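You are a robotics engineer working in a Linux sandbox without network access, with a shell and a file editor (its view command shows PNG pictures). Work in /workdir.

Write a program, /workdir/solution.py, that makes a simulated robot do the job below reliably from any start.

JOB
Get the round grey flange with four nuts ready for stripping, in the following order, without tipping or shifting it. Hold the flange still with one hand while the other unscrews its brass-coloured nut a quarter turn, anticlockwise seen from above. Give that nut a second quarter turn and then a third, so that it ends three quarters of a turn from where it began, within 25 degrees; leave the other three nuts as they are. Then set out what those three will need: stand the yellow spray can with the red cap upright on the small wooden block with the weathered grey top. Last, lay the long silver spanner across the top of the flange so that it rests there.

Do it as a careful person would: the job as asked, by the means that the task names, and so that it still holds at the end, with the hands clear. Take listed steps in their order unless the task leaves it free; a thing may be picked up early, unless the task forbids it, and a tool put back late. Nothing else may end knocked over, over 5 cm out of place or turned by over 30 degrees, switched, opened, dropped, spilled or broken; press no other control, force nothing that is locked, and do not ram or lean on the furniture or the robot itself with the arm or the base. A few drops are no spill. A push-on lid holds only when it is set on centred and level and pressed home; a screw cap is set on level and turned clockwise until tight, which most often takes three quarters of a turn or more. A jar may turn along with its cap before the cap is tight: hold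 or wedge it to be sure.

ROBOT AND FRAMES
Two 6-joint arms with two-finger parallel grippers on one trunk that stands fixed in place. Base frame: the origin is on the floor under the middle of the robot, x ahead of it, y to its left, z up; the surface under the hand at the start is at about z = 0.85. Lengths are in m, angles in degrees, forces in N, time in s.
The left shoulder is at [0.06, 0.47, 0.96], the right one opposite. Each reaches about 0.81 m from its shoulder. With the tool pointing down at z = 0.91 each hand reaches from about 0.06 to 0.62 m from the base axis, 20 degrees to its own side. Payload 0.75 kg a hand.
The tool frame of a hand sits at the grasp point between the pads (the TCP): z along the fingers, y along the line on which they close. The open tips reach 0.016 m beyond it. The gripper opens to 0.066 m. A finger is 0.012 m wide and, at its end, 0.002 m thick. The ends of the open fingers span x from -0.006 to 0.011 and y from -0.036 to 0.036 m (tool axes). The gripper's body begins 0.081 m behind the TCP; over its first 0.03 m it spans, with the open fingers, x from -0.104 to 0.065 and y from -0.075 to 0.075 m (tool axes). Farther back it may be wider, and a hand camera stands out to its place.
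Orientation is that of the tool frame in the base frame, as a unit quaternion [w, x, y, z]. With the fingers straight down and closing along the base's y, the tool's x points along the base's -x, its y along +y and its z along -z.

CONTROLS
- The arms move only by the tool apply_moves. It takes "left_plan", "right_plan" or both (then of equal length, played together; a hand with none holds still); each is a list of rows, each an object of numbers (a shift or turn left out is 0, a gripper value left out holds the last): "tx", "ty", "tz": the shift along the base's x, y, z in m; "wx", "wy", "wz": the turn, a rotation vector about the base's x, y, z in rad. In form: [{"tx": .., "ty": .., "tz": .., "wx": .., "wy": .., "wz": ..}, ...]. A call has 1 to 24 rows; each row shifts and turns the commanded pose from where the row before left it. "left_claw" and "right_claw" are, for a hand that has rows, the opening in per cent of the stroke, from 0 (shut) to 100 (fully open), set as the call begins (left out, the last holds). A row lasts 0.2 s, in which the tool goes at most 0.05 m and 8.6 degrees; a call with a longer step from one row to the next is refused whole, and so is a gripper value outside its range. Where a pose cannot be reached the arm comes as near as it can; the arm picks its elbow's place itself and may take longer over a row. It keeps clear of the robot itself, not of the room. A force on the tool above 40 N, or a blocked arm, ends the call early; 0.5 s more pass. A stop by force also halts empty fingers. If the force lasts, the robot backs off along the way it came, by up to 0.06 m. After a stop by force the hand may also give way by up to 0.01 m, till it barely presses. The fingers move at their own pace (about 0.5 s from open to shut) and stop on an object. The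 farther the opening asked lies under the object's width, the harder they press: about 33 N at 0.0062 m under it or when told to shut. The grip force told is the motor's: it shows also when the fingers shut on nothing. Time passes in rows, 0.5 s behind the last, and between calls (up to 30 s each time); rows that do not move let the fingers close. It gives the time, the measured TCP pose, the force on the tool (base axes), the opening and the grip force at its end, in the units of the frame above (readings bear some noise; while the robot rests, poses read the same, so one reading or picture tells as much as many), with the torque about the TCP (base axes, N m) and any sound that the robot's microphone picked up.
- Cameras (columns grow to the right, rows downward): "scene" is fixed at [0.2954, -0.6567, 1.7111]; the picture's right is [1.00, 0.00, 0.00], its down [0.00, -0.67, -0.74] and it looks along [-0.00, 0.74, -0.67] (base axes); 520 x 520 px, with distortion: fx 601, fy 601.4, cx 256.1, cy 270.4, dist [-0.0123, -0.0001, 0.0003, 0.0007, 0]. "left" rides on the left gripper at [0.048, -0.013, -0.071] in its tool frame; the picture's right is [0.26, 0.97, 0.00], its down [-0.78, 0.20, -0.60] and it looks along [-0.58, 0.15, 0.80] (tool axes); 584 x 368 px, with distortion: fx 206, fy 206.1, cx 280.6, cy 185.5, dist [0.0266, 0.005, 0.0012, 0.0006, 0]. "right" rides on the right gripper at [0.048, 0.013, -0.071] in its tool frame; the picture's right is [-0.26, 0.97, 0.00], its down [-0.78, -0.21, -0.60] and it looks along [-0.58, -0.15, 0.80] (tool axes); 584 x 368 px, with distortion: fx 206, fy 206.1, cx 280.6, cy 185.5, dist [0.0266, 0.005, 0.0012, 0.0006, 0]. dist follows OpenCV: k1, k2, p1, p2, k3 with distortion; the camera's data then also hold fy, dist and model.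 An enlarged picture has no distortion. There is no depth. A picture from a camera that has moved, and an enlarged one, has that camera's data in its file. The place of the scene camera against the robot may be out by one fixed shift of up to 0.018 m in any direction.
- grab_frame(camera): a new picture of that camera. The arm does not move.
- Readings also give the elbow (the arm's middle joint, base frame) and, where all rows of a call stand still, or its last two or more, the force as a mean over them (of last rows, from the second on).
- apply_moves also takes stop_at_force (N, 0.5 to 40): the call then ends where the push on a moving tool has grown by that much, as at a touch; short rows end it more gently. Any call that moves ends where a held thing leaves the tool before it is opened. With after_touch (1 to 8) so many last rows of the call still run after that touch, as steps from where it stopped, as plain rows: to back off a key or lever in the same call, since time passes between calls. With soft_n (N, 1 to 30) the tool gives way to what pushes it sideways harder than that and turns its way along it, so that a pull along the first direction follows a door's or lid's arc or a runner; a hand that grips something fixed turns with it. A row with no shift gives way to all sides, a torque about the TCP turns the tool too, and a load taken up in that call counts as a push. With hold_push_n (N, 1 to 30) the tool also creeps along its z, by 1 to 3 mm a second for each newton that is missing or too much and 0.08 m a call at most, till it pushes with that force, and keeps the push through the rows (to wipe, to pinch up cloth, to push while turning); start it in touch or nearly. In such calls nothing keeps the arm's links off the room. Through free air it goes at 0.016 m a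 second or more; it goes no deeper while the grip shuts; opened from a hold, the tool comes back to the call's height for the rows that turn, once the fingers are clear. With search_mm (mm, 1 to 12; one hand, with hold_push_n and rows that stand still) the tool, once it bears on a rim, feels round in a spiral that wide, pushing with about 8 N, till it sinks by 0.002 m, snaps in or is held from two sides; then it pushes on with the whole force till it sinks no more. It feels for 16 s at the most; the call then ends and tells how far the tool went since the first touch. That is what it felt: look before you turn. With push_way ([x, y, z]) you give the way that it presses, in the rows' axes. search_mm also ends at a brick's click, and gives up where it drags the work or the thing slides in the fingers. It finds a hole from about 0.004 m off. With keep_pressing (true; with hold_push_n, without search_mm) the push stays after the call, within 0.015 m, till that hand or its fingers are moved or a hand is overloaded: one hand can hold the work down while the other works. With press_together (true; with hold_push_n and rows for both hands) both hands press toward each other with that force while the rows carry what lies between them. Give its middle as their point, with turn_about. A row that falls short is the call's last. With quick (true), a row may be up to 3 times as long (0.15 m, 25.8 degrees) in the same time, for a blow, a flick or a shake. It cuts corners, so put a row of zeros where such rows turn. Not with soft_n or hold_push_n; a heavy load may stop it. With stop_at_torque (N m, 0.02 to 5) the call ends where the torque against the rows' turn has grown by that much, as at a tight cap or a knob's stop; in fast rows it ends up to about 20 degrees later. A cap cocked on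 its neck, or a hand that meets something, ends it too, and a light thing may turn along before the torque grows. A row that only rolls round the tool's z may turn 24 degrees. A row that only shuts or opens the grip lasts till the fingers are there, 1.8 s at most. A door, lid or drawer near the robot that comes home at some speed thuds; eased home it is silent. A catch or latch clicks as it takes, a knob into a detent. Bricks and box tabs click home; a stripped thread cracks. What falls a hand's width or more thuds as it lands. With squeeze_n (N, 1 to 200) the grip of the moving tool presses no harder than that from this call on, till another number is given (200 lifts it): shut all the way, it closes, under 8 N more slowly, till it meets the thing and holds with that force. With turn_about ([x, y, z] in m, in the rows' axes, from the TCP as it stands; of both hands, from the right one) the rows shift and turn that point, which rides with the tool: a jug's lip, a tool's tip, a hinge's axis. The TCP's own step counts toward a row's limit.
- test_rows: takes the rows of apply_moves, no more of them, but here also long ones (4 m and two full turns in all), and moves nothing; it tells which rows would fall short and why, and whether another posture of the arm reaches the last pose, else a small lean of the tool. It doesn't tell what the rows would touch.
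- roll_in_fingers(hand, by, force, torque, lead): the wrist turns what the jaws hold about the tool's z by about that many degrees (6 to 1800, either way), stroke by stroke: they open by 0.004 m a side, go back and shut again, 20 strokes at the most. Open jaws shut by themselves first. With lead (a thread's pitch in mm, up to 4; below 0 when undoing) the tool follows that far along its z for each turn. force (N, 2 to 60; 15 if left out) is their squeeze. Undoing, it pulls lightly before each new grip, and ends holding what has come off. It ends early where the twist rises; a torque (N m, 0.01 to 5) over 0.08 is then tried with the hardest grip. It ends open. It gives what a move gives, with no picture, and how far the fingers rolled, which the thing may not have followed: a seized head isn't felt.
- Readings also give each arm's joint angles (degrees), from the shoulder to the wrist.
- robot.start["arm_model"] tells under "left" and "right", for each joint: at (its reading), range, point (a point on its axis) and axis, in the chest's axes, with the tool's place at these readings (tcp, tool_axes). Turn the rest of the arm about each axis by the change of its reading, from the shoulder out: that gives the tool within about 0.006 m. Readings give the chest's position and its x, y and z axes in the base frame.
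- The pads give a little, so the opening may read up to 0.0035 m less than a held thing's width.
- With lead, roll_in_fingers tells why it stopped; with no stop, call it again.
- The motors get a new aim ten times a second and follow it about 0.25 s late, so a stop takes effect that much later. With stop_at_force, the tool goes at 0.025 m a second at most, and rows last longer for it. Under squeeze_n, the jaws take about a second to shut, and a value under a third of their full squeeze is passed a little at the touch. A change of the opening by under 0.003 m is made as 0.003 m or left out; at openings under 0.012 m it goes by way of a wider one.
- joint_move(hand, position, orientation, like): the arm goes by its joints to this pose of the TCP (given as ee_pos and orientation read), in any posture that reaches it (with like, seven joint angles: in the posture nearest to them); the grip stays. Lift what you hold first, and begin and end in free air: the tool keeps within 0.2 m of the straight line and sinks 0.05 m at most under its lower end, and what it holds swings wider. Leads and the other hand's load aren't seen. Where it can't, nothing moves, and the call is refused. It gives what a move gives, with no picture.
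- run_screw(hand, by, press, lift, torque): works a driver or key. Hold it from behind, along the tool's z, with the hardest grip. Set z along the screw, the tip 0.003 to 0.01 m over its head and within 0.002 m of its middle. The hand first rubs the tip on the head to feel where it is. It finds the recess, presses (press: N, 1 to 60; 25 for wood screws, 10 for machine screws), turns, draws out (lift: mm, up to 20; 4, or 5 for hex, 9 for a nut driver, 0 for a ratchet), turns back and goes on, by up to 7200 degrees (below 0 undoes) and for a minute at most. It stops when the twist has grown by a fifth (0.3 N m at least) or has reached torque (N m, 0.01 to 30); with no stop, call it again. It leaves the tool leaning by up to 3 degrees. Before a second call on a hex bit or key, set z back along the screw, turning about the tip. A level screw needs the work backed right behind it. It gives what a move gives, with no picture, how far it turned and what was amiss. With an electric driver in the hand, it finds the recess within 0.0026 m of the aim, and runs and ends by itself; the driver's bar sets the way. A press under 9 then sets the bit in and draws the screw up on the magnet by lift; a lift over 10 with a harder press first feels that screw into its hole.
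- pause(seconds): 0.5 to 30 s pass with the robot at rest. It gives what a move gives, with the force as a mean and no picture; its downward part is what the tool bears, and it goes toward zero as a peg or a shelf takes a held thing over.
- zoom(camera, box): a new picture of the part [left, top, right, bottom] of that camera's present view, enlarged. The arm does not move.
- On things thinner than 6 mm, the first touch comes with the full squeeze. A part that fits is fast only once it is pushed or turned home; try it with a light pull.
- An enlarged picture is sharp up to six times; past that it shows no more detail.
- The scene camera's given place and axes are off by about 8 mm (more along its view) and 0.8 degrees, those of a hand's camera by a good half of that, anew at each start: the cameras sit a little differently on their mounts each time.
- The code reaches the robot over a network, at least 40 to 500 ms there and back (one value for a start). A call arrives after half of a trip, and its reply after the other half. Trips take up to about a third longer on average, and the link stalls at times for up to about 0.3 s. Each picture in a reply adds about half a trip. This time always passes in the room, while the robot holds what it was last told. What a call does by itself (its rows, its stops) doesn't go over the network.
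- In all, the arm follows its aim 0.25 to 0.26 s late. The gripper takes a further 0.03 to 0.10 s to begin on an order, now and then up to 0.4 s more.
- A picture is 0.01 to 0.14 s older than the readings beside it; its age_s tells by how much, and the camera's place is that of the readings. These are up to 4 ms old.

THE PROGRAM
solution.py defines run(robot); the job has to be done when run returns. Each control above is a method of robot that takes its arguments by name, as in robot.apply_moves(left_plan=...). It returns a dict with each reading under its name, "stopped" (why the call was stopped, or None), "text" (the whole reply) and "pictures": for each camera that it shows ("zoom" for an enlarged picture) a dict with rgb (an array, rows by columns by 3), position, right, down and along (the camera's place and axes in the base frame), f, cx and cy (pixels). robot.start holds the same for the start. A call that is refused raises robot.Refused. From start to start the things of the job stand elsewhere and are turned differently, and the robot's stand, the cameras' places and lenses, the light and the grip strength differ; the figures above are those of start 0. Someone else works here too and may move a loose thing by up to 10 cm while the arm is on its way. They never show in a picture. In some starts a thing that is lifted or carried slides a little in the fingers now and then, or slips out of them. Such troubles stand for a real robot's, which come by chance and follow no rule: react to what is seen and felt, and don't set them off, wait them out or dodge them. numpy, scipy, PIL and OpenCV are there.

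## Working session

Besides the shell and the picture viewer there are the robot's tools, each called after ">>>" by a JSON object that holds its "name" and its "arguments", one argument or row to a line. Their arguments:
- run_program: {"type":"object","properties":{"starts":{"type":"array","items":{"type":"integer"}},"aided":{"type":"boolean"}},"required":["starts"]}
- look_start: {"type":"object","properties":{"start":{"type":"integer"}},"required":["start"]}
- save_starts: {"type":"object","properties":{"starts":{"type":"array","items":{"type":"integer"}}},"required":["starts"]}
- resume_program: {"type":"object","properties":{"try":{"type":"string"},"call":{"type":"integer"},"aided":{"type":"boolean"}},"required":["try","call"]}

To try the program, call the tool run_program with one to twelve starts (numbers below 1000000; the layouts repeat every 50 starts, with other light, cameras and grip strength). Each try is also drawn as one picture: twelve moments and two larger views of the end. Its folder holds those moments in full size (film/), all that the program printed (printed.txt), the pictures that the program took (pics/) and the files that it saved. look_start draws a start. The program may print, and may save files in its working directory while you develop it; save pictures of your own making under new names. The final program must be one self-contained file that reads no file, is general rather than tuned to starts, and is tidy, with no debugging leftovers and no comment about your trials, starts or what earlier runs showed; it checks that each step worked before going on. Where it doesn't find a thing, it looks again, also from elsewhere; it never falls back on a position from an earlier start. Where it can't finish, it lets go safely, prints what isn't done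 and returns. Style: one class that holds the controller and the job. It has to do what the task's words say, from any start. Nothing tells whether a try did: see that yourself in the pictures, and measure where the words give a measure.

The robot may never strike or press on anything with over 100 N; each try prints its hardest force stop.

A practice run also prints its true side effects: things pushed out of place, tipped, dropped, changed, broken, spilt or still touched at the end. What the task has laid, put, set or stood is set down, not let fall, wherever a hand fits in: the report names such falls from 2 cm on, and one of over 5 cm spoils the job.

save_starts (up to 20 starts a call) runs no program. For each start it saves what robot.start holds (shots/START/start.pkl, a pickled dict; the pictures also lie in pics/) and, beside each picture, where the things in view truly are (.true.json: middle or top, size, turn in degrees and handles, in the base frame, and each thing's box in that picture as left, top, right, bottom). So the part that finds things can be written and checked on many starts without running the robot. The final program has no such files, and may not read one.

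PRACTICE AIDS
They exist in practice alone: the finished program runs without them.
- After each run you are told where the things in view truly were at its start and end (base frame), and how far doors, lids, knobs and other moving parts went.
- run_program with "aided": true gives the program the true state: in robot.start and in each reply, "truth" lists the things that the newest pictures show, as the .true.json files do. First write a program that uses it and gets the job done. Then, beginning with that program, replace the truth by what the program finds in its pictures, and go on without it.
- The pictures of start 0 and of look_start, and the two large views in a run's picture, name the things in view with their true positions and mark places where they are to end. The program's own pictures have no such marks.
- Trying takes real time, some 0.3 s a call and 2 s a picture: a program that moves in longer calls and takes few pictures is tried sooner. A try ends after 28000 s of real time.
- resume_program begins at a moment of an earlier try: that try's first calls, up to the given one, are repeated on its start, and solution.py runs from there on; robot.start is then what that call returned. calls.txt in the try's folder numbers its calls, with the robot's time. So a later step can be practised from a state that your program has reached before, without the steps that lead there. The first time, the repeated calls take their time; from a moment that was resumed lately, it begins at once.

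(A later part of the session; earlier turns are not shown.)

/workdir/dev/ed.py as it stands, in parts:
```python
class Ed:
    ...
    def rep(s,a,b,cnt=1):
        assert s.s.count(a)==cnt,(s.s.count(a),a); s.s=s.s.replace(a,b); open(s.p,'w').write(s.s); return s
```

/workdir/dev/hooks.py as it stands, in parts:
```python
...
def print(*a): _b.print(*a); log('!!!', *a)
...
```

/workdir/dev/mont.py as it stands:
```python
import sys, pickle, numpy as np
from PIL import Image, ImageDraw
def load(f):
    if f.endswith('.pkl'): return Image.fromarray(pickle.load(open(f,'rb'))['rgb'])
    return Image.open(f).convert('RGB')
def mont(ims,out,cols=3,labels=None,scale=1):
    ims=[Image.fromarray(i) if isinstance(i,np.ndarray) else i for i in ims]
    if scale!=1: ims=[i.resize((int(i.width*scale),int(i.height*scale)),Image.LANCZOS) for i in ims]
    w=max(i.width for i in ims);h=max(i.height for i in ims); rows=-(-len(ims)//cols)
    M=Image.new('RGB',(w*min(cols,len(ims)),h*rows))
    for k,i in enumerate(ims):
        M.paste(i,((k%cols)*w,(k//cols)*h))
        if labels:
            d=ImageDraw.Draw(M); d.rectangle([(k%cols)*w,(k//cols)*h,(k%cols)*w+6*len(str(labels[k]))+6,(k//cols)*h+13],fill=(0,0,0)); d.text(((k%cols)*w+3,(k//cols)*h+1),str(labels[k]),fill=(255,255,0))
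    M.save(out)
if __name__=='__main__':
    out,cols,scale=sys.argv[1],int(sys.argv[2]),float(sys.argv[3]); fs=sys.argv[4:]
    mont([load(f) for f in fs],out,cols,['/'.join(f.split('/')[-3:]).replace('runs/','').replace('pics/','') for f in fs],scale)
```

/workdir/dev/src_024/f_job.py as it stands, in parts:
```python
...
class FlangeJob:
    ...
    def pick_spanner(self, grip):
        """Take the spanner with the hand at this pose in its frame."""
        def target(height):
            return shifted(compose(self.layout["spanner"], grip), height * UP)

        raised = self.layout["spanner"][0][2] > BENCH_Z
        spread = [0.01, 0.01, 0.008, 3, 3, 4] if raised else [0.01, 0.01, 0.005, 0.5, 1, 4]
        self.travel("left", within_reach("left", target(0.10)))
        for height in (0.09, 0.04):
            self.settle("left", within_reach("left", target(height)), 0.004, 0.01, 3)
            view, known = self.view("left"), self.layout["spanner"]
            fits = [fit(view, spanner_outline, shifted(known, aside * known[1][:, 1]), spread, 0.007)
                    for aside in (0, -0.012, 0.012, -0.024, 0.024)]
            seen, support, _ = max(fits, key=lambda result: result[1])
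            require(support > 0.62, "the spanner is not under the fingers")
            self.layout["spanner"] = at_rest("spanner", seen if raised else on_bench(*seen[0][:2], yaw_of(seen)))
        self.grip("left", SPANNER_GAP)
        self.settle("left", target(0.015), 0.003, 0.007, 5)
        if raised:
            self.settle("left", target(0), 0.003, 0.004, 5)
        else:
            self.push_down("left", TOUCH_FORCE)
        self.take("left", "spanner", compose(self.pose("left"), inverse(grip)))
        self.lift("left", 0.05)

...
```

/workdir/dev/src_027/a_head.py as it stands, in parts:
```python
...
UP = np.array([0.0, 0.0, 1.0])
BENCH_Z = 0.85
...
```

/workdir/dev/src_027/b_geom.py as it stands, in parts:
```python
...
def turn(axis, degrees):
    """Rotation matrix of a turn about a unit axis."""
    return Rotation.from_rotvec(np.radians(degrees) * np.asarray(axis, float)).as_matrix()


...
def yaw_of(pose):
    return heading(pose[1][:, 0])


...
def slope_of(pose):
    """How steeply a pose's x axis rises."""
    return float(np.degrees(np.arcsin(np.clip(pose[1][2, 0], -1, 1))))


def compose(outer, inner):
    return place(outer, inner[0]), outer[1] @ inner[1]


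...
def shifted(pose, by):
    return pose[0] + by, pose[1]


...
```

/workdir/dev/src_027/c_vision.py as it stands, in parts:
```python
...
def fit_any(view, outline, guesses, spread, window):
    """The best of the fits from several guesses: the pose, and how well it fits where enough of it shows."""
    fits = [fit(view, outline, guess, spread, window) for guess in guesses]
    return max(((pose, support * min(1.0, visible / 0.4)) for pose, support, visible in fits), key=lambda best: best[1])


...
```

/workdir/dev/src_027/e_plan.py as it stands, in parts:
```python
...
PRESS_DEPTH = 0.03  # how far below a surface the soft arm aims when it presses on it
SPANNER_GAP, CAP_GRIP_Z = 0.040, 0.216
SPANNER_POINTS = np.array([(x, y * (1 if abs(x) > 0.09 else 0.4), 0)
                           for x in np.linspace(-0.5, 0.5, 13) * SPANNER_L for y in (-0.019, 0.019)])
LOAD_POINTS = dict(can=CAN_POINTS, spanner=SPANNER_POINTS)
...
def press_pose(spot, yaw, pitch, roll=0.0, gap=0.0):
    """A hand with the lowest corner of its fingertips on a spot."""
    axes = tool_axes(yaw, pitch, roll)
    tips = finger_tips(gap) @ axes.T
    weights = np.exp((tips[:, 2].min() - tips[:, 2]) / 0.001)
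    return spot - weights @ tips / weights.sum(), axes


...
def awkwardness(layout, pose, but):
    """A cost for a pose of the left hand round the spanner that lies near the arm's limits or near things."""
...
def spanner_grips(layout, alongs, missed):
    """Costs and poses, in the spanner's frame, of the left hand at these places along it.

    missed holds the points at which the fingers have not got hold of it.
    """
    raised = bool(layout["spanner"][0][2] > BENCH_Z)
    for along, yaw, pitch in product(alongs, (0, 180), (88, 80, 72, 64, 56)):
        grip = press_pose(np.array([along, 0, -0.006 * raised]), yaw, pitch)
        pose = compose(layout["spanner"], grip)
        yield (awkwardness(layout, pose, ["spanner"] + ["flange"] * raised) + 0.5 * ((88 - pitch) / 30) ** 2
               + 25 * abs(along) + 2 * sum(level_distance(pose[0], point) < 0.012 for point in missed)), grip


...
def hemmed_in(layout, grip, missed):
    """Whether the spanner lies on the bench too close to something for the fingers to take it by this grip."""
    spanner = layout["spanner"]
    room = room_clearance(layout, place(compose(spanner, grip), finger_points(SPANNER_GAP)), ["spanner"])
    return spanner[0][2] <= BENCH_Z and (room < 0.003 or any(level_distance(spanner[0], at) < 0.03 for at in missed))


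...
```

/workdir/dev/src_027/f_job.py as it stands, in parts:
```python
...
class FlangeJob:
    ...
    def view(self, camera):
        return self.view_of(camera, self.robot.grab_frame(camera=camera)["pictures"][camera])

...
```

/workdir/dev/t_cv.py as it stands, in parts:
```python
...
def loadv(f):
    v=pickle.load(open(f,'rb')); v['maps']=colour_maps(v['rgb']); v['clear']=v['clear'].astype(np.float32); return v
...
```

```bash
cd /workdir; sed -n 1,360p src/f_job.py
```

```text
# ------------------------------------------------------ the controller and job

ROW_KEYS = ("tx", "ty", "tz", "wx", "wy", "wz")
STILL = np.zeros(6)
OTHER = dict(left="right", right="left")
THINGS = ("flange", "can", "block", "spanner", "beam")
ATTEMPTS, HOLD_FORCE, TOUCH_FORCE, LONGEST_STROKE, CAN_HOVER = 8, 6, 3, 33.0, 0.032
HELD_GAPS, RELEASE_GAP = dict(can=(0.046, 0.059), spanner=(0.009, 0.018)), dict(can=FULL_GAP, spanner=0.032)

# What a hand holds: the thing, its pose in the tool frame, and its pose before it was taken.
Load = namedtuple("Load", "name pose source")


def require(condition, trouble):
    if not condition:
        raise RuntimeError(trouble)


def in_steps(change, length):
    """A shift and a rotation vector split into equal steps that are short enough for rows."""
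    count = int(max(np.linalg.norm(change[:3]) / length, np.degrees(np.linalg.norm(change[3:])) / 6.5)) + 1
    return [change / count] * count


class FlangeJob:
    """Drives the robot through the job. A step that goes wrong raises RuntimeError and is begun afresh."""

    def __init__(self, robot):
        self.robot, self.state = robot, robot.start
        self.start_poses = {hand: self.reading(hand) for hand in HANDS}
        self.aimed_axes = {hand: self.reading(hand)[1] for hand in HANDS}
        self.skew = {hand: np.eye(3) for hand in HANDS}
        self.rise = {hand: 0.0 for hand in HANDS}
        self.camera_error = {camera: np.zeros(3) for camera in (*HANDS, "scene")}
        self.load = {hand: None for hand in HANDS}
        self.layout, self.overviews = {}, []
        self.fallen, self.failed_holds, self.failed_ways, self.missed_grips = set(), [], [], []
        self.pressing, self.pressed_at = False, None
        self.turned, self.corner, self.unseen_stroke = 0.0, None, 0.0

    # Readings and their corrections

    def reading(self, hand):
        axes = Rotation.from_quat(np.roll(self.state[hand + "_orientation"], -1)).as_matrix()
        return np.array(self.state[hand + "_ee_pos"]), axes

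    def skew_at(self, hand, position):
        """The turn from the hand's read axes to its true ones; it goes round with the arm."""
        frame = turn(UP, azimuth(hand, position))
        return frame @ self.skew[hand] @ frame.T

    def as_read(self, hand, pose):
        return pose[0] - self.rise[hand] * UP, self.skew_at(hand, pose[0]).T @ pose[1]

    def pose(self, hand):
        position, axes = self.reading(hand)
        return position + self.rise[hand] * UP, self.skew_at(hand, position) @ axes

    def opening(self, hand):
        return self.state[hand + "_finger_gap"]

    def level(self, hand, seen, yaw=None):
        """Correct the hand's readings so that a thing it saw stands on the bench, with this yaw if given."""
        tcp = self.pose(hand)[0]
        fix = Rotation.from_rotvec(swing_between(seen[1][:, 2], UP)).as_matrix()
        if yaw is not None:
            fix = turn(UP, yaw - heading(fix @ seen[1][:, 0])) @ fix
        frame = turn(UP, azimuth(hand, tcp))
        origin = tcp + fix @ (seen[0] - tcp)
        self.skew[hand] = frame.T @ fix @ frame @ self.skew[hand]
        self.rise[hand] += BENCH_Z - origin[2]
        return on_bench(origin[0], origin[1], heading(fix @ seen[1][:, 0]))

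    def shift_layout(self, shift):
        self.layout = {name: shifted(pose, shift) for name, pose in self.layout.items()}
        self.overviews = [dict(view, position=view["position"] + shift) for view in self.overviews]
        self.camera_error["scene"] += shift

    # Moving

    def send(self, hand, steps, **options):
        """Run steps (a shift and a rotation vector each) as rows. Tells whether the robot stopped short."""
        for first in range(0, len(steps), 24):
            batch = steps[first:first + 24]
            for step in batch:
                self.aimed_axes[hand] = Rotation.from_rotvec(step[3:]).as_matrix() @ self.aimed_axes[hand]
            rows = [dict(zip(ROW_KEYS, step.tolist())) for step in batch]
            self.state = self.robot.apply_moves(**{hand + "_plan": rows}, **options)
            stopped = bool(self.state["stopped"]) or "out of reach" in self.state["text"]
            if stopped:
                self.aimed_axes[hand] = self.reading(hand)[1]
            if self.state["stopped"]:
                self.pressing = False
            self.check_load(hand)
            if stopped:
                return True
        return False

    def follow(self, hand, poses, stride):
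        """Move from where the hand is through poses; the rows get shorter near full stretch."""
        steps, last = [], (self.reading(hand)[0], self.aimed_axes[hand])
        for pose in poses:
            target = self.as_read(hand, pose)
            change = np.r_[target[0] - last[0], rotvec(target[1] @ last[1].T)]
            steps += in_steps(change, min(stride, max(0.008, 0.4 * reach_slack(hand, target))))
            last = target
        return self.send(hand, steps + [STILL])

    def settle(self, hand, pose, level=0.002, upright=0.004, tries=10):
        """Close in on a pose nearby, from above where it lies lower. Tells whether the soft joints got there."""
        gain, before, resisted, play = 1.0, 0.0, 0.0, 0.04
        for attempt in range(tries + 1):
            error = pose[0] - self.pose(hand)[0]
            askew = np.degrees(np.linalg.norm(rotvec(self.as_read(hand, pose)[1] @ self.aimed_axes[hand].T)))
            there = np.hypot(*error[:2]) < level and abs(error[2]) < upright and askew < 1.5
            bearing_down = error[2] < 0 and self.state[hand + "_force"][2] > 20
            if there or attempt == tries or resisted > play or bearing_down:
                return there
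            bounced = error[2] * before < 0 and abs(error[2]) > upright
            gain, before = (0.3 * gain if bounced else min(2 * gain, 1.0)), error[2]
            rise = gain * (error[2] + 0.35 * max(-error[2] - upright, 0))
            self.follow(hand, [shifted(pose, (rise - error[2]) * UP)], 0.012)
            sunk = pose[0][2] - error[2] - self.pose(hand)[0][2]
            resisted = resisted - rise if sunk < 0.002 < -rise else 0.0
            play = 0.04 if rise > 0 else 0.012 if sunk > 0.002 else play  # the joints stick only on turning back

    def lift(self, hand, by, way=UP):
        """Draw the hand away by most of this distance. It aims straight up until the sticking joints follow."""
        start = self.pose(hand)
        for _ in range(7):
            moved = self.pose(hand)[0] - start[0]
            if moved @ way > 0.7 * by:
                break
            shift = by * way if moved[2] > 0.002 or way is UP else 0.018 * UP
            self.follow(hand, [within_reach(hand, shifted(start, shift), 0.006)], 0.012)

    def travel(self, hand, pose, lowest=0.0):
        """Go to a pose in free air, over the things that are in the way."""
        load = self.load[hand]
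        room = dict(without(self.layout, load and load.name), hand=self.pose(OTHER[hand]))
        points = load and place(load.pose, LOAD_POINTS[load.name])
        stride, stops = 0.02 if load else 0.035, 0.0
        while self.follow(hand, route(room, hand, self.pose(hand), pose, self.opening(hand), points, lowest), stride):
            stretched = reach_slack(hand, self.reading(hand)) < 0.025  # there the joints' friction reads as a force
            stride, stops = 0.012, stops + (0.2 if stretched else 1)
            require(stops < 3, f"the {hand} arm was stopped on its way")

    def park(self, hand):
        pose = SHOULDER[hand] + 0.26 * bearing(-20) + 0.20 * UP, tool_axes(-20, 80)
        if np.linalg.norm(pose[0] - self.pose(hand)[0]) > 0.05:
            self.travel(hand, pose)

    def grip(self, hand, gap):
        self.send(hand, [STILL], **{hand + "_claw": 100 * gap / FULL_GAP})

    def roll(self, hand, degrees):
        """Turn the wrist alone, anticlockwise seen from behind the hand."""
        self.send(hand, in_steps(np.r_[0, 0, 0, -np.radians(degrees) * self.aimed_axes[hand][:, 2]], 1) + [STILL])

    def push_down(self, hand, force, inward=0.0, **options):
        """Sink until the hand bears on something with this force, slanting toward the shoulder if asked."""
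        way = -UP - inward * bearing(azimuth(hand, self.pose(hand)[0]))
        for _ in range(6):
            before = self.pose(hand)[0][2]
            self.send(hand, [STILL] * 14, hold_push_n=force, push_way=(way / np.linalg.norm(way)).tolist(), **options)
            if before - self.pose(hand)[0][2] < 0.002:
                break

    # Looking

    def view(self, camera):
        return self.view_of(camera, self.robot.grab_frame(camera=camera)["pictures"][camera])

    def placed(self, camera, picture, taken_at=None):
        """A picture with its camera's place corrected, and carried along if the hand has moved since."""
        if camera == "scene":
            return dict(picture, position=picture["position"] + self.camera_error[camera])
        then, now = taken_at or self.reading(camera), self.pose(camera)
        position = place(now, local(then, picture["position"]) + self.camera_error[camera])
        axes = {axis: now[1] @ then[1].T @ picture[axis] for axis in ("right", "down", "along")}
        return dict(picture, position=position, **axes)

    def view_of(self, camera, picture):
        """A picture without what the fingers hide in it, or for the scene camera the arms."""
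        hulls = {hand: arm_hulls(hand, self.pose(hand), self.opening(hand)) for hand in HANDS}
        hiding = hulls["left"] + hulls["right"] if camera == "scene" else hulls[camera][:2]
        return masked(make_view(self.placed(camera, picture)), hiding, 0.2 if camera == "scene" else 0.7)

    def close_up(self, camera, point, radius):
        """An enlarged picture of what lies within a radius of a point."""
        whole = self.placed(camera, self.robot.start["pictures"][camera], self.start_poses.get(camera))
        height, width = whole["rgb"].shape[:2]
        depth = max((point - whole["position"]) @ whole["along"], 0.03)
        half = np.clip(radius * whole["f"] / depth, 16, height / 2)
        u, v = np.clip(project(whole, point), half, [width - half, height - half])
        box = [int(u - half), int(v - half), int(u + half), int(v + half)]
        return self.view_of(camera, self.robot.zoom(camera=camera, box=box)["pictures"]["zoom"])

    def calibrate(self, hand, view):
        """Find the camera's true place on the hand from where the open fingers show."""
        pose, gap = self.pose(hand), self.opening(hand)
        bare = dict(view, clear=np.ones_like(view["clear"]))
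        guesses = [shifted(pose, pose[1] @ [x, y, 0]) for x, y in product((-0.004, 0.004), repeat=2)]
        seen, support = fit_any(bare, lambda eye: fingers_outline(gap), guesses, [0.006] * 3 + [0.02] * 3, 0.005)
        if support > 0.7:
            self.camera_error[hand] = self.camera_error[hand] - local(pose, seen[0])
        return support > 0.7

    def look_from(self, hand, point, back, height, pitch):
        """Bring a hand's camera to bear on a point of the bench."""
        yaw = azimuth(hand, point)
        back = min(back, level_distance(point, SHOULDER[hand]) - 0.2)
        pose = on_bench(*point[:2])[0] - back * bearing(yaw) + height * UP, tool_axes(yaw, pitch)
        while hand_clearance(self.layout, hand, within_reach(hand, pose, 0.04), FULL_GAP) < 0.04 and pose[0][2] < 1.2:
            pose = shifted(pose, 0.02 * UP)
        self.travel(hand, within_reach(hand, pose, 0.04))

    def survey(self, *names):
        """Find things in the scene camera's picture. Returns the names of those that don't show."""
        view, missing = self.view("scene"), []
        for name in names:
            seen = seek(view, self.layout, name, (0.45, 0.0), 0.62, 0.8)
            if seen is None:
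                missing.append(name)
                continue
            if name == "flange":
                near = self.close_up("scene", place(seen, [0, 0, 0.02]), 0.11)
                seen = fit(near, flange_outline, seen, [0.03, 0.03, 0.03, 0.8, 0.8, 0.01], 0.003)[0]
                seen = face_brass(near, seen)[0]
                seen = through_nut(seen, fit_nut(near, seen))
                self.camera_error["scene"][2] += BENCH_Z - seen[0][2]
                view = dict(view, position=view["position"] + (BENCH_Z - seen[0][2]) * UP)
            self.layout[name] = at_rest(name, seen)
        self.overviews.append(view)
        return missing

    def find(self, *names):
        """Find things with the scene camera, else with the arms out of its way, else from the hands."""
        missing = self.survey(*names)
        if missing:
            for hand in HANDS:
                self.park(hand)
            missing = self.survey(*missing)
        for hand, y in (("left", 0.35), ("left", 0.05), ("right", -0.35), ("right", -0.05)):
            if missing:
                self.look_from(hand, np.array([0.45, y]), 0.15, 0.30, 70)
                missing = [name for name in missing if not self.sight(hand, name, (0.45, y), 0.35)]
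                self.park(hand)
        require(set(missing) <= {"beam"}, f"cannot find the {' or the '.join(missing)}")

    def sight(self, camera, name, near=None, reach=0.14):
        """Look for a thing near a point, or near its last place, and enter it in the layout. Tells whether it shows."""
        near = self.layout[name][0] if near is None else near
        view = self.close_up(camera, near + TOP[name] / 2 * UP, 0.18) if camera == "scene" else self.view(camera)
        seen = seek(view, self.layout, name, near, reach, 0.8 if camera == "scene" else 2)
        if seen is not None:
            self.layout[name] = at_rest(name, face_brass(view, seen)[0] if name == "flange" else seen)
        return seen is not None

    def sight_flange(self, hand, slant):
        """The flange and its brass nut as a hand sees them, near where the layout has them."""
        view, known = self.view(hand), self.layout["flange"]
        seen = locate_flange(view, known, 0.06, slant)
        require(seen is not None, "the flange is not where it was")
        faced, clearness = face_brass(view, seen)
        if clearness < 0.3:
            faced = seen[0], seen[1] @ turn(UP, yaw_of(known) - yaw_of(seen))
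        require(abs(wrap(yaw_of(faced) - yaw_of(known))) < 12, "the flange has been turned")
        nut = fit_nut(self.close_up(hand, place(faced, [BOLT_R, 0, BRASS_TOP]), 0.03), faced)
        return through_nut(faced, nut), nut

    def take_bearings(self, hand):
        """Bring a hand's readings and the layout into agreement by a look at the flange."""
        known = self.layout["flange"]
        shift = self.level(hand, self.sight_flange(hand, 4)[0], yaw_of(known))[0] - known[0]
        require(np.linalg.norm(shift) < 0.045, "the flange has been moved")
        self.shift_layout(shift)

    def level_on_flange(self, hand, reach=0.03):
        """The same without the yaw, for where little of the flange may show. Tells whether it did."""
        known = self.layout["flange"]
        seen = locate_flange(self.view(hand), known, reach, 2)
        if seen is not None:
            self.shift_layout(self.level(hand, seen)[0] - known[0])
        return seen is not None

    # The nut

    def plan_hands(self):
        """Plan both hands' places on the flange; the can is set aside if it leaves the right arm no way."""
        def room_by_can(hold):
            pressing = compose(self.layout["flange"], hold.pose)
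            return hand_clearance(dict(can=self.layout["can"]), "right", pressing, hold.gap)

        free = plan_hold(without(self.layout, "can"), self.as_read, self.failed_holds)
        if room_by_can(free) < 0.05:
            self.look_at_can()
        if room_by_can(free) > 0.025:
            return free
        cramped = plan_hold(self.layout, self.as_read, self.failed_holds)
        if cramped.cost < free.cost + 0.3 and room_by_can(cramped) > 0.022:
            return cramped
        self.set_can_aside(spots_aside(self.layout, free))
        return free

    def hold_flange(self, hold):
        """Press the right hand's fingertips on the flange."""
        def target(height):
            return shifted(compose(self.layout["flange"], hold.pose), height * UP)

        self.grip("right", hold.gap)
        self.travel("right", within_reach("right", target(0.065), 0.008))
        self.settle("right", target(0.05), 0.004, 0.008, 4)
        require(self.level_on_flange("right"), "the flange is not under the right hand")
        if hold.cost > 0.6:
            hold = plan_hold(self.layout, self.as_read, self.failed_holds, like=hold)
        self.settle("right", target(0.025), 0.004, 0.008, 4)
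        self.level_on_flange("right")
        self.settle("right", target(0.012), 0.002, 0.007, 6)
        self.press_flange(target(0))

    def press_flange(self, pose):
        """Bear down on the flange with the right hand at this pose, more lightly where the arm is at full stretch."""
        def short(depth):
            return max(0.003 - reach_slack("right", self.as_read("right", shifted(pose, -depth * UP))), 0)

        force, depth = (TOUCH_FORCE, PRESS_DEPTH / 2) if short(PRESS_DEPTH) else (HOLD_FORCE, PRESS_DEPTH)
        inward = short(depth) / (depth + self.pose("right")[0][2] - pose[0][2])
        self.push_down("right", force, inward, keep_pressing=True)
        tips = local(self.layout["flange"], place(self.pose("right"), finger_tips(self.opening("right"))))
        x, y, z = tips[tips[:, 2].argmin()]
        on_top = abs(z - FLANGE_H) < 0.006 and np.hypot(x, y) < FLANGE_R + 0.005
        require(on_top and level_distance(self.pose("right")[0], pose[0]) < 0.015, "the right hand missed the flange")
        self.pressing, self.pressed_at = True, self.pose("right")[0]

    def count_turn(self, nut):
        """Add up the nut's turn from where its corners point; they repeat every 60 degrees."""
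        pose, support = nut
        require(support > 0.55, "the brass nut does not show clearly")
        corner = yaw_of(pose) - yaw_of(self.layout["flange"])
        if self.corner is not None:
            self.turned += self.unseen_stroke / 2 + wrap(corner - self.corner - self.unseen_stroke / 2, 60)
        self.corner, self.unseen_stroke = corner, 0.0

    def check_nut_from_above(self):
        seen, (nut, support) = self.sight_flange("left", 2)
        self.layout["flange"] = self.level("left", seen, yaw_of(self.layout["flange"]))
        self.count_turn((compose(self.layout["flange"], relative(seen, nut)), support))

    def check_nut_between_fingers(self):
        """Measure the nut from close by. Tells whether it showed well enough."""
        flange = self.layout["flange"]
        nut, support = fit_nut(self.close_up("left", place(flange, [BOLT_R, 0, BRASS_TOP]), 0.025), flange)
        if support > 0.7:
            self.layout["flange"] = shifted(flange, (nut[0] - place(flange, [BOLT_R, 0, 0])) * [1, 1, 0])
            self.count_turn((nut, support))
        return support > 0.7
```

```bash
cd /workdir; sed -n 361,720p src/f_job.py; python3 dev/mk.py final; wc -l solution.py; cp -r src dev/src_027
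```

```text
    def stroke(self, hold, most):
        """Take the nut by two flats and turn it by at most this much, within the wrist's free sector."""
        def flats():
            return hold.yaw + (self.corner + yaw_of(self.layout["flange"]) - hold.yaw + 3) % 60 - 3

        def at_nut(yaw):
            return nut_pose(self.layout["flange"], yaw, hold.lean)

        now, yaw = self.pose("left"), flats()
        if np.linalg.norm(now[0] - at_nut(yaw)[0]) > 0.012 or abs(wrap(yaw_of(now) - yaw_of(at_nut(yaw)))) > 10:
            self.rise_off_nut()
            self.settle("left", backed(at_nut(yaw), NUT_HOVER), 0.004, 0.008, 4)
            self.check_nut_from_above()
            yaw += wrap(flats() - yaw, 60)
            self.settle("left", backed(at_nut(yaw), NUT_HOVER - 0.008), 0.003, 0.009, 4)
            if not self.settle("left", at_nut(yaw), 0.002, 0.0033):
                return self.rise_off_nut()
            self.check_nut_between_fingers()
        if not self.settle("left", at_nut(yaw), 0.0025, 0.0033):
            return self.rise_off_nut()
        if not self.pressing:
            self.press_flange(self.pose("right"))
        self.grip("left", 0.0)
        if self.pressing and abs(self.opening("left") - NUT_FLATS) < 0.0035:
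            self.unseen_stroke = min(most, LONGEST_STROKE, hold.yaw + STROKE_ROOM - 3 - yaw)
            self.roll("left", self.unseen_stroke)
        self.grip("left", NUT_GAP)
        if not self.check_nut_between_fingers():
            self.rise_off_nut()
            self.check_nut_from_above()

    def rise_off_nut(self):
        now = self.pose("left")
        missing = BENCH_Z + STUD_TOP + TIP_Z + 0.014 - now[0][2]
        if missing > 0:
            self.lift("left", missing + 0.003, -now[1][:, 2])

    def turn_nut(self):
        self.find(*THINGS)
        self.park("right")
        self.look_from("left", self.layout["flange"][0], 0.07, 0.17, 78)
        self.survey(*THINGS)
        self.take_bearings("left")
        self.park("left")
        self.look_from("right", self.layout["flange"][0], 0.13, 0.17, 60)
        self.take_bearings("right")
        self.survey("can", "block")
        hold = self.plan_hands()
        try:
            self.hold_flange(hold)
            self.unscrew(hold)
        except RuntimeError:
            self.failed_holds.append(hold)
            raise

    def unscrew(self, hold):
        """Give the nut its three quarter turns while the right hand holds the flange."""
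        self.grip("left", NUT_GAP)
        above = backed(nut_pose(self.layout["flange"], hold.yaw + STROKE_ROOM / 3, hold.lean), 0.10)
        self.travel("left", within_reach("left", above))
        self.check_nut_from_above()
        for goal in (90, 180, 270):
            for _ in range(12):
                if self.turned > goal - 4:
                    break
                slipped = np.linalg.norm(self.pose("right")[0] - self.pressed_at)
                require(slipped < 0.008, "the right hand has lost its hold")
                self.stroke(hold, goal - self.turned)
            require(abs(self.turned - goal) < 12 or goal < min(self.turned, 270), "the nut does not follow the fingers")
        self.rise_off_nut()
        self.settle("left", within_reach("left", above), 0.01, 0.02, 3)
        self.check_nut_from_above()
        require(abs(self.turned - 270) < 15, "the nut is not at three quarters of a turn")

    # Carrying

    def take(self, hand, name, pose):
        """Shut the fingers on a thing that has this pose."""
        self.grip(hand, 0.0)
        self.load[hand] = Load(name, relative(self.pose(hand), pose), pose)
        self.check_load(hand)

    def check_load(self, hand):
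        """What the fingers have lost has to be taken and set down anew, wherever it fell."""
        load = self.load[hand]
        if load and not HELD_GAPS[load.name][0] < self.opening(hand) < HELD_GAPS[load.name][1]:
            self.fallen.add(load.name)
            self.let_go(hand)
            raise RuntimeError(f"the {load.name} is not between the fingers")

    def carried(self, hand):
        return compose(self.pose(hand), self.load[hand].pose)

    def bringing(self, hand, pose):
        """The hand's pose that gives what it holds this pose."""
        return compose(pose, inverse(self.load[hand].pose))

    def let_go(self, hand):
        """Open the fingers and draw them clear."""
        name = self.load[hand].name
        self.layout[name] = at_rest(name, self.carried(hand))
        self.load[hand] = None
        self.grip(hand, RELEASE_GAP[name])
        self.lift(hand, 0.09, -self.pose(hand)[1][:, 2])

    def put_down(self, hand):
        """Lower what the hand holds until it is borne, and let go."""
        self.push_down(hand, TOUCH_FORCE)
        self.fallen.discard(self.load[hand].name)
        self.let_go(hand)

    def put_back(self, hand):
        """Return what the hand holds to where it came from."""
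        above = self.bringing(hand, shifted(self.load[hand].source, 0.025 * UP))
        self.lift(hand, 0.03)
        self.travel(hand, above)
        self.settle(hand, above, 0.004, 0.01, 3)
        self.put_down(hand)

    # The can

    def look_at_can(self):
        self.look_from("right", self.layout["can"][0], 0.09, self.layout["can"][0][2] - BENCH_Z + 0.30, 70)
        require(self.sight("right", "can"), "the can is not where it was")

    def pick_can(self, destination):
        """Take the can by its cap, steeply but so that the arm reaches the destination too."""
        self.grip("right", FULL_GAP)
        self.look_at_can()
        feet = self.layout["can"][0], destination + 0.03 * UP
        pitch = next((pitch for pitch in (55, 45, 35)
                      if all(reach_slack("right", cap_pose(foot, pitch)) > 0.085 for foot in feet)), 25)
        self.travel("right", backed(cap_pose(feet[0], pitch), 0.085))
        self.settle("right", backed(cap_pose(feet[0], pitch), 0.07), 0.004, 0.008, 4)
        seen = locate_can(self.view("right"), self.layout["can"], 0.03, 2)
        require(seen is not None, "the can is not before the fingers")
        foot = place(seen, [0, 0, CAP_GRIP_Z]) - CAP_GRIP_Z * UP
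        for back in (0.05, 0.0):
            there = self.settle("right", backed(cap_pose(foot, pitch), back), 0.003, 0.006, 6)
        require(there, "the right hand does not get round the can's cap")
        self.take("right", "can", (foot, turn(UP, azimuth("right", foot))))

    def carry_can(self, foot):
        """Lift the can and bring its foot over a point, upright."""
        pose = self.bringing("right", (foot + CAN_HOVER * UP, turn(UP, azimuth("right", foot))))
        require(reach_slack("right", pose) > 0.01, "the can's place is out of reach")
        self.lift("right", max(pose[0][2] - self.pose("right")[0][2], 0.001))
        self.travel("right", pose)
        self.settle("right", pose, 0.008, 0.012, 3)

    def bare_spot(self, spots):
        """The first of these spots where the right hand's camera shows bare bench."""
        for aim in spots[::len(spots) // 4 + 1]:
            self.look_from("right", aim, 0.09, 0.30, 70)
            self.overviews.append(self.view("right"))
            for spot in spots:
                if bareness(self.layout, self.overviews, spot + CAN_FOOTING).mean() > 0.92:
                    return spot
        raise RuntimeError("there is no place to set the can aside")

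    def set_can_aside(self, spots):
        spot = self.bare_spot(spots)
        self.pick_can(spot)
        self.carry_can(spot)
        self.put_down("right")
        self.look_at_can()

    def sight_can_over_block(self, touching):
        """The carried can as the scene camera sees it, and the level way from its foot to the middle of the block.

        That camera is poor at depth, so the can is slid along the line of sight to the height that it must have.
        """
        hanging = shifted((self.pose("right")[0], np.eye(3)), -CAP_GRIP_Z * UP)
        view = self.close_up("scene", hanging[0] + 0.08 * UP, 0.17)
        can = locate_can(view, hanging, 0.05, 3)
        require(can is not None, "the carried can does not show")
        self.layout["can"] = can
        block = seek(view, self.layout, "block", self.layout["block"][0], 0.14, 0.8)
        require(block is not None, "the block does not show")
        self.layout["block"], top = at_rest("block", block), block[0] + BLOCK[2] * UP
        borne = touching and -0.018 < hanging[0][2] - top[2] < 0.036  # the can may have slid down in the fingers
        height = top[2] + CAN_R * np.sin(np.radians(tilt_of(can))) if borne else hanging[0][2]
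        ray = can[0] - view["position"]
        can = shifted(can, ray * (height - can[0][2]) / ray[2])
        return can, (top - can[0]) * [1, 1, 0], borne

    def can_is_set(self):
        self.find("can", "block")
        self.sight("scene", "can")
        along, across, height = np.abs(local(self.layout["block"], self.layout["can"][0]))
        return along < 0.04 and across < 0.018 and height > 0.02 and "can" not in self.fallen

    def stand_can(self):
        if self.can_is_set():
            return
        self.pick_can(self.layout["block"][0] + BLOCK[2] * UP)
        self.carry_can(self.layout["block"][0] + BLOCK[2] * UP)
        allowance = np.zeros(3)  # for how the can strays while it is lowered
        for attempt in range(6):
            can, way, _ = self.sight_can_over_block(False)
            if np.linalg.norm(way) > 0.035:
                self.carry_can(self.carried("right")[0] * [1, 1, 0] + way + (BENCH_Z + BLOCK[2]) * UP)
                continue
            righting = swing_between(can[1][:, 2], UP)
            shift = way + allowance + np.cross(righting, CAP_GRIP_Z * can[1][:, 2])
            self.send("right", in_steps(np.r_[shift, righting], 0.008) + [STILL])
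            self.push_down("right", TOUCH_FORCE)
            can, way, borne = self.sight_can_over_block(True)
            along, across, _ = way @ self.layout["block"][1]
            centred = np.hypot(along / 2.5, across) < 0.007 + 0.0012 * attempt
            if borne and centred and tilt_of(can) < 3.5 + 0.3 * attempt:
                break
            allowance += 0.8 * way * borne
            self.lift("right", CAN_HOVER)
        else:
            raise RuntimeError("the can does not get onto the block")
        self.put_down("right")
        self.withdraw()
        require(self.can_is_set(), "the can is not on the block")

    # The spanner

    def look_at_spanner(self):
        self.grip("left", FULL_GAP)
        self.look_from("left", self.layout["spanner"][0], 0.06, 0.20, 80)
        require(self.sight("left", "spanner"), "the spanner is not where it was")

    def pick_spanner(self, grip):
        """Take the spanner with the hand at this pose in its frame."""
        def target(height):
            return shifted(compose(self.layout["spanner"], grip), height * UP)

        raised = self.layout["spanner"][0][2] > BENCH_Z
        spread = [0.01, 0.01, 0.008, 3, 3, 4] if raised else [0.01, 0.01, 0.005, 0.5, 1, 4]
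        self.travel("left", within_reach("left", target(0.10)))
        for height in (0.09, 0.04):
            self.settle("left", within_reach("left", target(height)), 0.004, 0.01, 3)
            known = self.layout["spanner"]
            guesses = [shifted(known, aside * known[1][:, 1]) for aside in (0, -0.012, 0.012, -0.024, 0.024)]
            seen, support = fit_any(self.view("left"), spanner_outline, guesses, spread, 0.007)
            require(support > 0.62, "the spanner is not under the fingers")
            self.layout["spanner"] = at_rest("spanner", seen if raised else on_bench(*seen[0][:2], yaw_of(seen)))
        self.grip("left", SPANNER_GAP)
        self.settle("left", target(0.015), 0.003, 0.007, 5)
        if raised:
            self.settle("left", target(0), 0.003, 0.004, 5)
        else:
            self.push_down("left", TOUCH_FORCE)
        try:
            require(self.pose("left")[0][2] - target(0)[0][2] < 0.016, "the fingers do not get down beside the spanner")
            self.take("left", "spanner", compose(self.pose("left"), inverse(grip)))
        except RuntimeError:
            self.missed_grips.append(target(0)[0])
            raise

    def drag_spanner_free(self):
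        """Take the spanner near one end and slide it away from what it lies against."""
        grip, shift = plan_drag(self.layout, self.overviews + [self.view("left")], self.missed_grips)
        self.pick_spanner(grip)
        self.lift("left", 0.008)
        self.follow("left", [shifted(self.pose("left"), shift)], 0.008)
        self.put_down("left")
        self.look_at_spanner()

    def spanner_on_flange(self):
        along, across, _ = np.abs(local(self.layout["spanner"], self.layout["flange"][0] + FLANGE_H * UP))
        return along < 0.04 and across < 0.022 and abs(self.layout["spanner"][0][2] - BENCH_Z - FLANGE_H) < 0.016

    def spanner_lies_level(self):
        """Measure the spanner's slope against the flange's top, in one enlarged picture from the hand."""
        view = self.close_up("left", self.layout["spanner"][0], 0.16)
        flange = locate_flange(view, self.layout["flange"], 0.03, 2)
        spread = [0.01, 0.01, 0.01, LEANING, LEANING, 3]
        seen, support, _ = fit(view, spanner_outline, self.layout["spanner"], spread, 0.005)
        return flange is None or support < 0.35 or abs(slope_of(relative(flange, seen))) < 4.5

    def lay_spanner(self):
        self.overviews = []
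        self.find("flange", "spanner")
        self.look_from("left", self.layout["flange"][0], 0.07, 0.28, 78)
        if self.level_on_flange("left", 0.06):
            self.overviews.append(self.view("left"))
        self.look_at_spanner()
        if self.spanner_on_flange() and "spanner" not in self.fallen and self.spanner_lies_level():
            return
        grip, across = plan_spanner(self.layout, self.overviews, self.missed_grips, self.failed_ways)
        if hemmed_in(self.layout, grip, self.missed_grips):
            self.drag_spanner_free()
            grip, across = plan_spanner(self.layout, self.overviews, self.missed_grips, self.failed_ways)

        def target(height):
            return shifted(compose(compose(self.layout["flange"], across), grip), height * UP)

        self.pick_spanner(grip)
        self.lift("left", 0.05)
        self.travel("left", within_reach("left", target(0.055)), BENCH_Z + 0.10)
        require(self.level_on_flange("left"), "the flange is not under the spanner")
        self.settle("left", target(0.035), 0.005, 0.012, 2)
        self.settle("left", target(0.015), 0.003, 0.007, 5)
        self.push_down("left", TOUCH_FORCE)
        if self.pose("left")[0][2] - target(0)[0][2] > 0.009 + 0.005 * len(self.failed_ways):
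            self.failed_ways.append(yaw_of(across))
            raise RuntimeError("the spanner does not come down onto the flange")
        self.put_down("left")
        self.look_at_spanner()
        require(self.spanner_on_flange(), "the spanner is not across the flange")
        if not self.spanner_lies_level():
            self.fallen.add("spanner")
            self.failed_ways.append(yaw_of(across))
            raise RuntimeError("the spanner does not lie level on the flange")

    # The job

    def withdraw(self):
        """Put back what is held, free the fingers and park both hands."""
        for hand in HANDS:
            if self.load[hand]:
                self.put_back(hand)
            if hand == "left" and self.opening(hand) < NUT_GAP - 0.005:
                self.grip(hand, NUT_GAP)
            pose = self.pose(hand)
            if pose[0][2] < BENCH_Z + 0.11 or hand_clearance(self.layout, hand, pose, self.opening(hand)) < 0.02:
                self.lift(hand, *((0.08, -pose[1][:, 2]) if hand == "left" else (0.04, UP)))
            self.park(hand)
            if self.opening(hand) < FULL_GAP - 0.003:
                self.grip(hand, FULL_GAP)

    def attempt(self, step):
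        """Run a step, afresh after each trouble, until it has worked. Tells whether it did."""
        for count in range(ATTEMPTS):
            try:
                if count:
                    self.withdraw()
                step()
                return True
            except (RuntimeError, self.robot.Refused) as trouble:
                print(f"Trouble: {trouble}.")
        return False

    def run(self):
        for hand in HANDS:
            self.calibrate(hand, self.view_of(hand, self.robot.start["pictures"][hand]))
        steps = [(self.turn_nut, "turning the brass nut"), (self.stand_can, "standing the can on the block"),
                 (self.lay_spanner, "laying the spanner across the flange")]
        for index, (step, _) in enumerate(steps):
            done, clear = self.attempt(step), self.attempt(self.withdraw)
            if not (done and clear):
                undone = [what for _, what in steps[index + done:]] + ([] if clear else ["drawing the hands clear"])
                print(f"Not done: {', '.join(undone)}.")
                return
        print(f"Done: the nut is turned by {self.turned:.0f} degrees, the can and the spanner are set out.")


def run(robot):
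    FlangeJob(robot).run()
1671 solution.py
```

```bash
cd /workdir/dev; cat ed.py; cat drop.py; cat sum.py; ls ../runs | tail -12; grep -n "@@\|Trouble" ../runs/027_start70/printed.txt | head -40
```

```text
class Ed:
    def __init__(s,p): s.p='/workdir/'+p; s.s=open(s.p).read()
    def rep(s,a,b,cnt=1):
        assert s.s.count(a)==cnt,(s.s.count(a),a); s.s=s.s.replace(a,b); open(s.p,'w').write(s.s); return s
def run(robot):
    import traceback
    try:
        job = dev_job(robot); rng = np.random.default_rng(int(abs(robot.start['left_ee_pos'][0]) * 1e6) % 9973)
        for hand in HANDS: job.calibrate(hand, job.view_of(hand, robot.start['pictures'][hand]))
        job.find(*THINGS); job.park('right'); job.look_from('left', job.layout['flange'][0], 0.07, 0.17, 78); job.survey(*THINGS); job.take_bearings('left'); job.park('left')
        origin = job.layout['spanner'][0].copy()
        def truth(n):
            t = job.robot.truth.get(n, {}); return np.round(t.get('centre', [0, 0, 0]), 3).tolist(), t.get('yaw'), t.get('tilt')
        def drop():
            job.overviews = []; job.find('flange', 'spanner'); job.look_at_spanner()
            grip, across = plan_spanner(job.layout, job.overviews, job.missed_grips, [])
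            job.pick_spanner(grip); job.lift('left', 0.05)
            f = job.layout['flange'][0]; way = heading(origin - f) + rng.uniform(-35, 35); r = rng.uniform(0.02, 0.125)
            yaws = [way + 90 + rng.uniform(-75, 75) + k for k in (0, 180)]
            poses = [compose((f + r * bearing(way) + 0.095 * UP, turn(UP, y)), grip) for y in yaws]
            pose = min(poses, key=lambda p: abs(wrist_angles('left', p)[1]))
            job.travel('left', within_reach('left', pose), BENCH_Z + 0.10)
            job.fallen.add('spanner'); job.let_go('left'); job.withdraw(); job.view('scene')
            log('@@ dropped r', round(r, 3), 'cross', round(wrap(yaws[0] - way, 180)), truth('bench spanner'), 'flange', truth('bolted pipe flange'))
        for cycle in range(4):
            job.failed_ways, job.missed_grips = [], []
            if not job.attempt(drop): break
            log('@@ recover'); ok = job.attempt(job.lay_spanner); job.attempt(job.withdraw); job.view('scene')
            log('@@ result', ok, truth('bench spanner'), 'flange', truth('bolted pipe flange')); print('cycle', cycle, ok)
            if not ok: break
    except Exception as e:
        log(traceback.format_exc()); print('CRASH', repr(e)[:150])
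import sys,glob,re,pickle,numpy as np
for d in sorted(glob.glob(f'/workdir/runs/{sys.argv[1]}_start*'),key=lambda d:int(d.split('start')[1])):
    L=open(d+'/log.txt').read()
    print(d.split('/')[-1],'strokes',L.count('== stroke'),'stops',L.count('    stopped in'),'oor',L.count('out of reach'),'aside',L.count('== set_can_aside'),'|',' '.join(re.findall(r'tip r (\[.*?\])',L)),'|',' '.join(re.findall(r'slope (\S+) in spanner_lies',L)),' '.join(re.findall(r"'tilt': ([^}]*)",L)))
026_start59
026_start62
026_start63
026_start64
026_start66
026_start67
027_start52
027_start59
027_start63
027_start70
028_start59
029_start59
2:Trouble: the spanner is not under the fingers.
3:Trouble: the fingers do not get down beside the spanner.
4:Trouble: the spanner is not under the fingers.
5:Trouble: the spanner is not under the fingers.
6:Trouble: the spanner is not under the fingers.
7:Trouble: the fingers do not get down beside the spanner.
8:Trouble: the spanner is not under the fingers.
9:Trouble: the spanner is not under the fingers.
```

```bash
cd /workdir/dev; cat > /tmp/e1.py <<'EOF'
from ed import Ed
e=Ed('src/e_plan.py')
e.rep('''SPANNER_GAP, CAP_GRIP_Z = 0.040, 0.216
''','''SPANNER_GAP, CAP_GRIP_Z = 0.040, 0.216
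ALOFT = BENCH_Z + 0.026  # a spanner whose middle is higher than this is borne by the flange
''')
e.rep('''    raised = bool(layout["spanner"][0][2] > BENCH_Z)
    for along, yaw, pitch in product(alongs, (0, 180), (88, 80, 72, 64, 56)):
        grip = press_pose(np.array([along, 0, -0.006 * raised]), yaw, pitch)
        pose = compose(layout["spanner"], grip)
        yield (awkwardness(layout, pose, ["spanner"] + ["flange"] * raised) + 0.5 * ((88 - pitch) / 30) ** 2
''','''    height = layout["spanner"][0][2]
    beneath = ["spanner", "flange"] if height > ALOFT else ["spanner"]
    for along, yaw, pitch in product(alongs, (0, 180), (88, 80, 72, 64, 56)):
        grip = press_pose(np.array([along, 0, -0.006 * (height > BENCH_Z)]), yaw, pitch)
        pose = compose(layout["spanner"], grip)
        yield (awkwardness(layout, pose, beneath) + 0.5 * ((88 - pitch) / 30) ** 2
''')
e.rep('''    """Whether the spanner lies on the bench too close to something for the fingers to take it by this grip."""''',
'''    """Whether the spanner lies too close beside something for the fingers to take it by this grip."""''')
e.rep('''    return spanner[0][2] <= BENCH_Z and (room''','''    return spanner[0][2] < ALOFT and (room''')
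e=Ed('src/f_job.py')
e.rep('''        spread = [0.01, 0.01, 0.008, 3, 3, 4] if raised else [0.01, 0.01, 0.005, 0.5, 1, 4]
''','''        leaning, flat = [0.01, 0.01, 0.008, 3, 3, 4], [0.01, 0.01, 0.005, 0.5, 1, 4]
''')
e.rep('''            known = self.layout["spanner"]
            guesses = [shifted(known, aside * known[1][:, 1]) for aside in (0, -0.012, 0.012, -0.024, 0.024)]
            seen, support = fit_any(self.view("left"), spanner_outline, guesses, spread, 0.007)
''','''            view, known = self.view("left"), self.layout["spanner"]
            guesses = [shifted(known, aside * known[1][:, 1]) for aside in (0, -0.012, 0.012, -0.024, 0.024)]
            seen, support = fit_any(view, spanner_outline, guesses, leaning if raised else flat, 0.007)
            if support <= 0.62:
                sloped = [compose(guess, (0.008 * UP, turn([0, 1, 0], slope))) for guess in guesses for slope in (-5, 5)]
                seen, support = fit_any(view, spanner_outline, sloped, leaning, 0.007)
''')
EOF
PYTHONPATH=. python3 /tmp/e1.py; awk 'length>120' ../src/*.py; cat t_cv.py | head -30; ls ../runs/027_start70 | head -20; grep -n "v111\|v114\|v154\|v167" ../runs/027_start70/log.txt | head
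```

```text
                sloped = [compose(guess, (0.008 * UP, turn([0, 1, 0], slope))) for guess in guesses for slope in (-5, 5)]
from lib import *
import sys
def loadv(f):
    v=pickle.load(open(f,'rb')); v['maps']=colour_maps(v['rgb']); v['clear']=v['clear'].astype(np.float32); return v
if __name__=='__main__':
    ims=[];L=[]
    for f in sys.argv[1:]:
        v=loadv('/workdir/runs/'+f+'.pkl'); im=draw(v,can_outline,v['layout']['can']); 
        if 'block' in v['layout']: draw(v,OUTLINES['block'],v['layout']['block'],im,(0,255,255))
        ims.append(im);L.append(f)
    mont(ims,'/workdir/dev/m.png',3,L)
calls.pkl
calls.txt
film
film.png
log.txt
pics
printed.txt
solution.py
v000_left.pkl
v000_right.pkl
v001_scene.pkl
v002_scene.pkl
v006_scene.pkl
v007_scene.pkl
v008_left.pkl
v009_left.pkl
v011_scene.pkl
v012_scene.pkl
v015_left.pkl
v017_left.pkl
225:  v111_left
229:  v114_left
313:  v154_left
345:  v167_left
```

```bash
cd /workdir/dev; cat lib.py | head -40; sed -n 205,232p ../runs/027_start70/log.txt | cut -c1-220; cat > t_lean.py <<'EOF'
from t_cv import *
ims=[];L=[]
for f in ['v111','v114','v154','v167']:
    v=loadv(f'/workdir/runs/027_start70/{f}_left.pkl'); known=v['layout']['spanner']
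    guesses=[shifted(known, aside*known[1][:,1]) for aside in (0,-0.012,0.012,-0.024,0.024)]
    leaning, flat = [0.01, 0.01, 0.008, 3, 3, 4], [0.01, 0.01, 0.005, 0.5, 1, 4]
    out=[]
    for name,g,s in [('flat',guesses,flat),('lean',guesses,leaning),('sloped',[compose(g,(0.008*UP,turn([0,1,0],sl))) for g in guesses for sl in (-5,5)],leaning)]:
        seen,sup=fit_any(v,spanner_outline,g,s,0.007); out.append((name,np.round(seen[0],3).tolist(),round(yaw_of(seen)),round(slope_of(seen),1),round(sup,2)))
    print(f,np.round(known[0],3),out)
EOF
OMP_NUM_THREADS=1 python3 t_lean.py
```

```text
import sys,types,glob,pickle,json,os
sys.path.insert(0,'/workdir/dev')
from mont import mont
def build(parts=None):
    fs=sorted(glob.glob('/workdir/src/*.py'))
    return ''.join(open(f).read() for f in fs if parts is None or os.path.basename(f)[0] in parts)
S=types.ModuleType('S'); exec(compile(build(),'solution','exec'),S.__dict__)
globals().update({k:v for k,v in S.__dict__.items() if not k.startswith('__')})
np.set_printoptions(precision=4,suppress=True,linewidth=200)
def qR(q): return Rotation.from_quat([q[1],q[2],q[3],q[0]]).as_matrix()
def draw(view,outline,pose,im=None,col=(255,0,255),k=1):
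    if im is None:
        im=view['rgb'].copy()
        if k!=1: im=cv2.resize(im,None,fx=k,fy=k,interpolation=cv2.INTER_CUBIC)
    e=outline(local(pose,view['position']))
    for u in (project(view,place(pose,e[:,:3]))+.5)*k-.5:
        if abs(u).max()<5000: cv2.circle(im,(int(round(u[0]*16)),int(round(u[1]*16))),14,col,-1,cv2.LINE_AA,4)
    return im
TN=dict(flange='bolted pipe flange',can='rust remover',block='weathered block',spanner='bench spanner',beam='pine trial beam')
#102 t238 L13 [440.2 221.8 1129.5] cmd [136.8 -162.1 -43.8] 14d err [-2.7 4.5 0.8] rot 0.8 F [-14 10 -12] gap 66.0 0N o [1167.7] 0 
  v103_left
  > level (left) -> ([502.3 178.3 850.0] yaw -44.5 tilt 0.0)
     skew [0.7 -0.6 -4.8] rise [4.0]
  > level_on_flange (left, 0.06) -> True
  v104_left
#105 t240 L1 left_claw=100.0 [440.2 221.5 1129.7] cmd [0.0 0.0 0.0] 0d err [0.0 -0.3 0.2] rot 0.8 F [-11 7 -8] gap 66.0 0N o [1167.7] 0 
#106 t244 L13 [408.9 286.8 1037.6] cmd [-32.7 70.7 -83.7] 6d err [1.4 -5.4 -8.4] rot 1.5 F [15 -8 4] gap 66.0 0N o [1167.7] 1 
  v107_left
  > best_fit (spanner, 2) -> ([463.1 253.4 854.2] yaw 17.2 tilt 0.6)
  > spanner_on_flange () -> False
  > plan_spanner () -> (([19.2 0.0 17.3] yaw -0.0 tilt 162.0), ([8.7 13.4 34.0] yaw -123.0 tilt 0.0))
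  > hemmed_in () -> True
== drag_spanner_free
  v108_left
  > plan_drag () -> (([-77.2 -0.0 17.3] yaw 180.0 tilt 162.0), [-0.065  0.     0.   ])
== pick_spanner
#109 t251 L13 [385.9 233.5 976.4] cmd [-19.5 -56.2 -74.3] 45d err [-3.5 2.9 13.1] rot 0.9 F [1 -0 7] gap 66.0 0N o [1167.7] -1 
#110 t253 L3 [389.6 230.4 957.7] cmd [3.5 -2.9 -18.5] 0d err [0.2 -0.2 -0.2] rot 0.7 F [1 -2 7] gap 66.0 0N o [1167.7] -0 
  > settle (left, 0.004, 0.01, 3) -> True
  v111_left
#112 t255 L5 [392.8 230.9 918.3] cmd [3.7 1.6 -38.8] 2d err [-0.5 -1.1 -0.6] rot 0.9 F [2 -2 6] gap 66.0 0N o [1167.7] -0 
#113 t256 L3 [394.1 233.0 905.0] cmd [0.5 1.1 -13.2] 0d err [0.8 1.0 -0.1] rot 0.8 F [-0 -1 6] gap 66.0 0N o [1167.7] 0 
  > settle (left, 0.004, 0.01, 3) -> True
  v114_left
!!! Trouble: the spanner is not under the fingers.
== withdraw
#115 t258 L3 [392.1 236.0 907.0] cmd [0.0 0.0 18.0] 1d err [-2.0 3.0 -16.0] rot 1.6 F [3 -3 -6] gap 66.0 0N o [1167.7] -0 
v111 [0.463 0.253 0.85 ] [('flat', [0.466, 0.257, 0.857], 19, 0.2, 0.65), ('lean', [0.466, 0.257, 0.857], 19, 0.2, 0.68), ('sloped', [0.463, 0.257, 0.862], 20, -1.6, 0.76)]
v114 [0.466 0.257 0.85 ] [('flat', [0.466, 0.257, 0.856], 19, 0.3, 0.53), ('lean', [0.466, 0.257, 0.859], 19, 1.6, 0.59), ('sloped', [0.466, 0.257, 0.86], 19, 2.0, 0.6)]
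v154 [0.459 0.254 0.85 ] [('flat', [0.463, 0.256, 0.856], -161, -0.1, 0.55), ('lean', [0.461, 0.255, 0.861], -161, 0.4, 0.66), ('sloped', [0.452, 0.252, 0.867], -161, -4.3, 0.69)]
v167 [0.464 0.252 0.85 ] [('flat', [0.466, 0.257, 0.856], 19, 0.1, 0.64), ('lean', [0.466, 0.257, 0.856], 19, 0.2, 0.64), ('sloped', [0.466, 0.257, 0.868], 19, 5.4, 0.95)]
```

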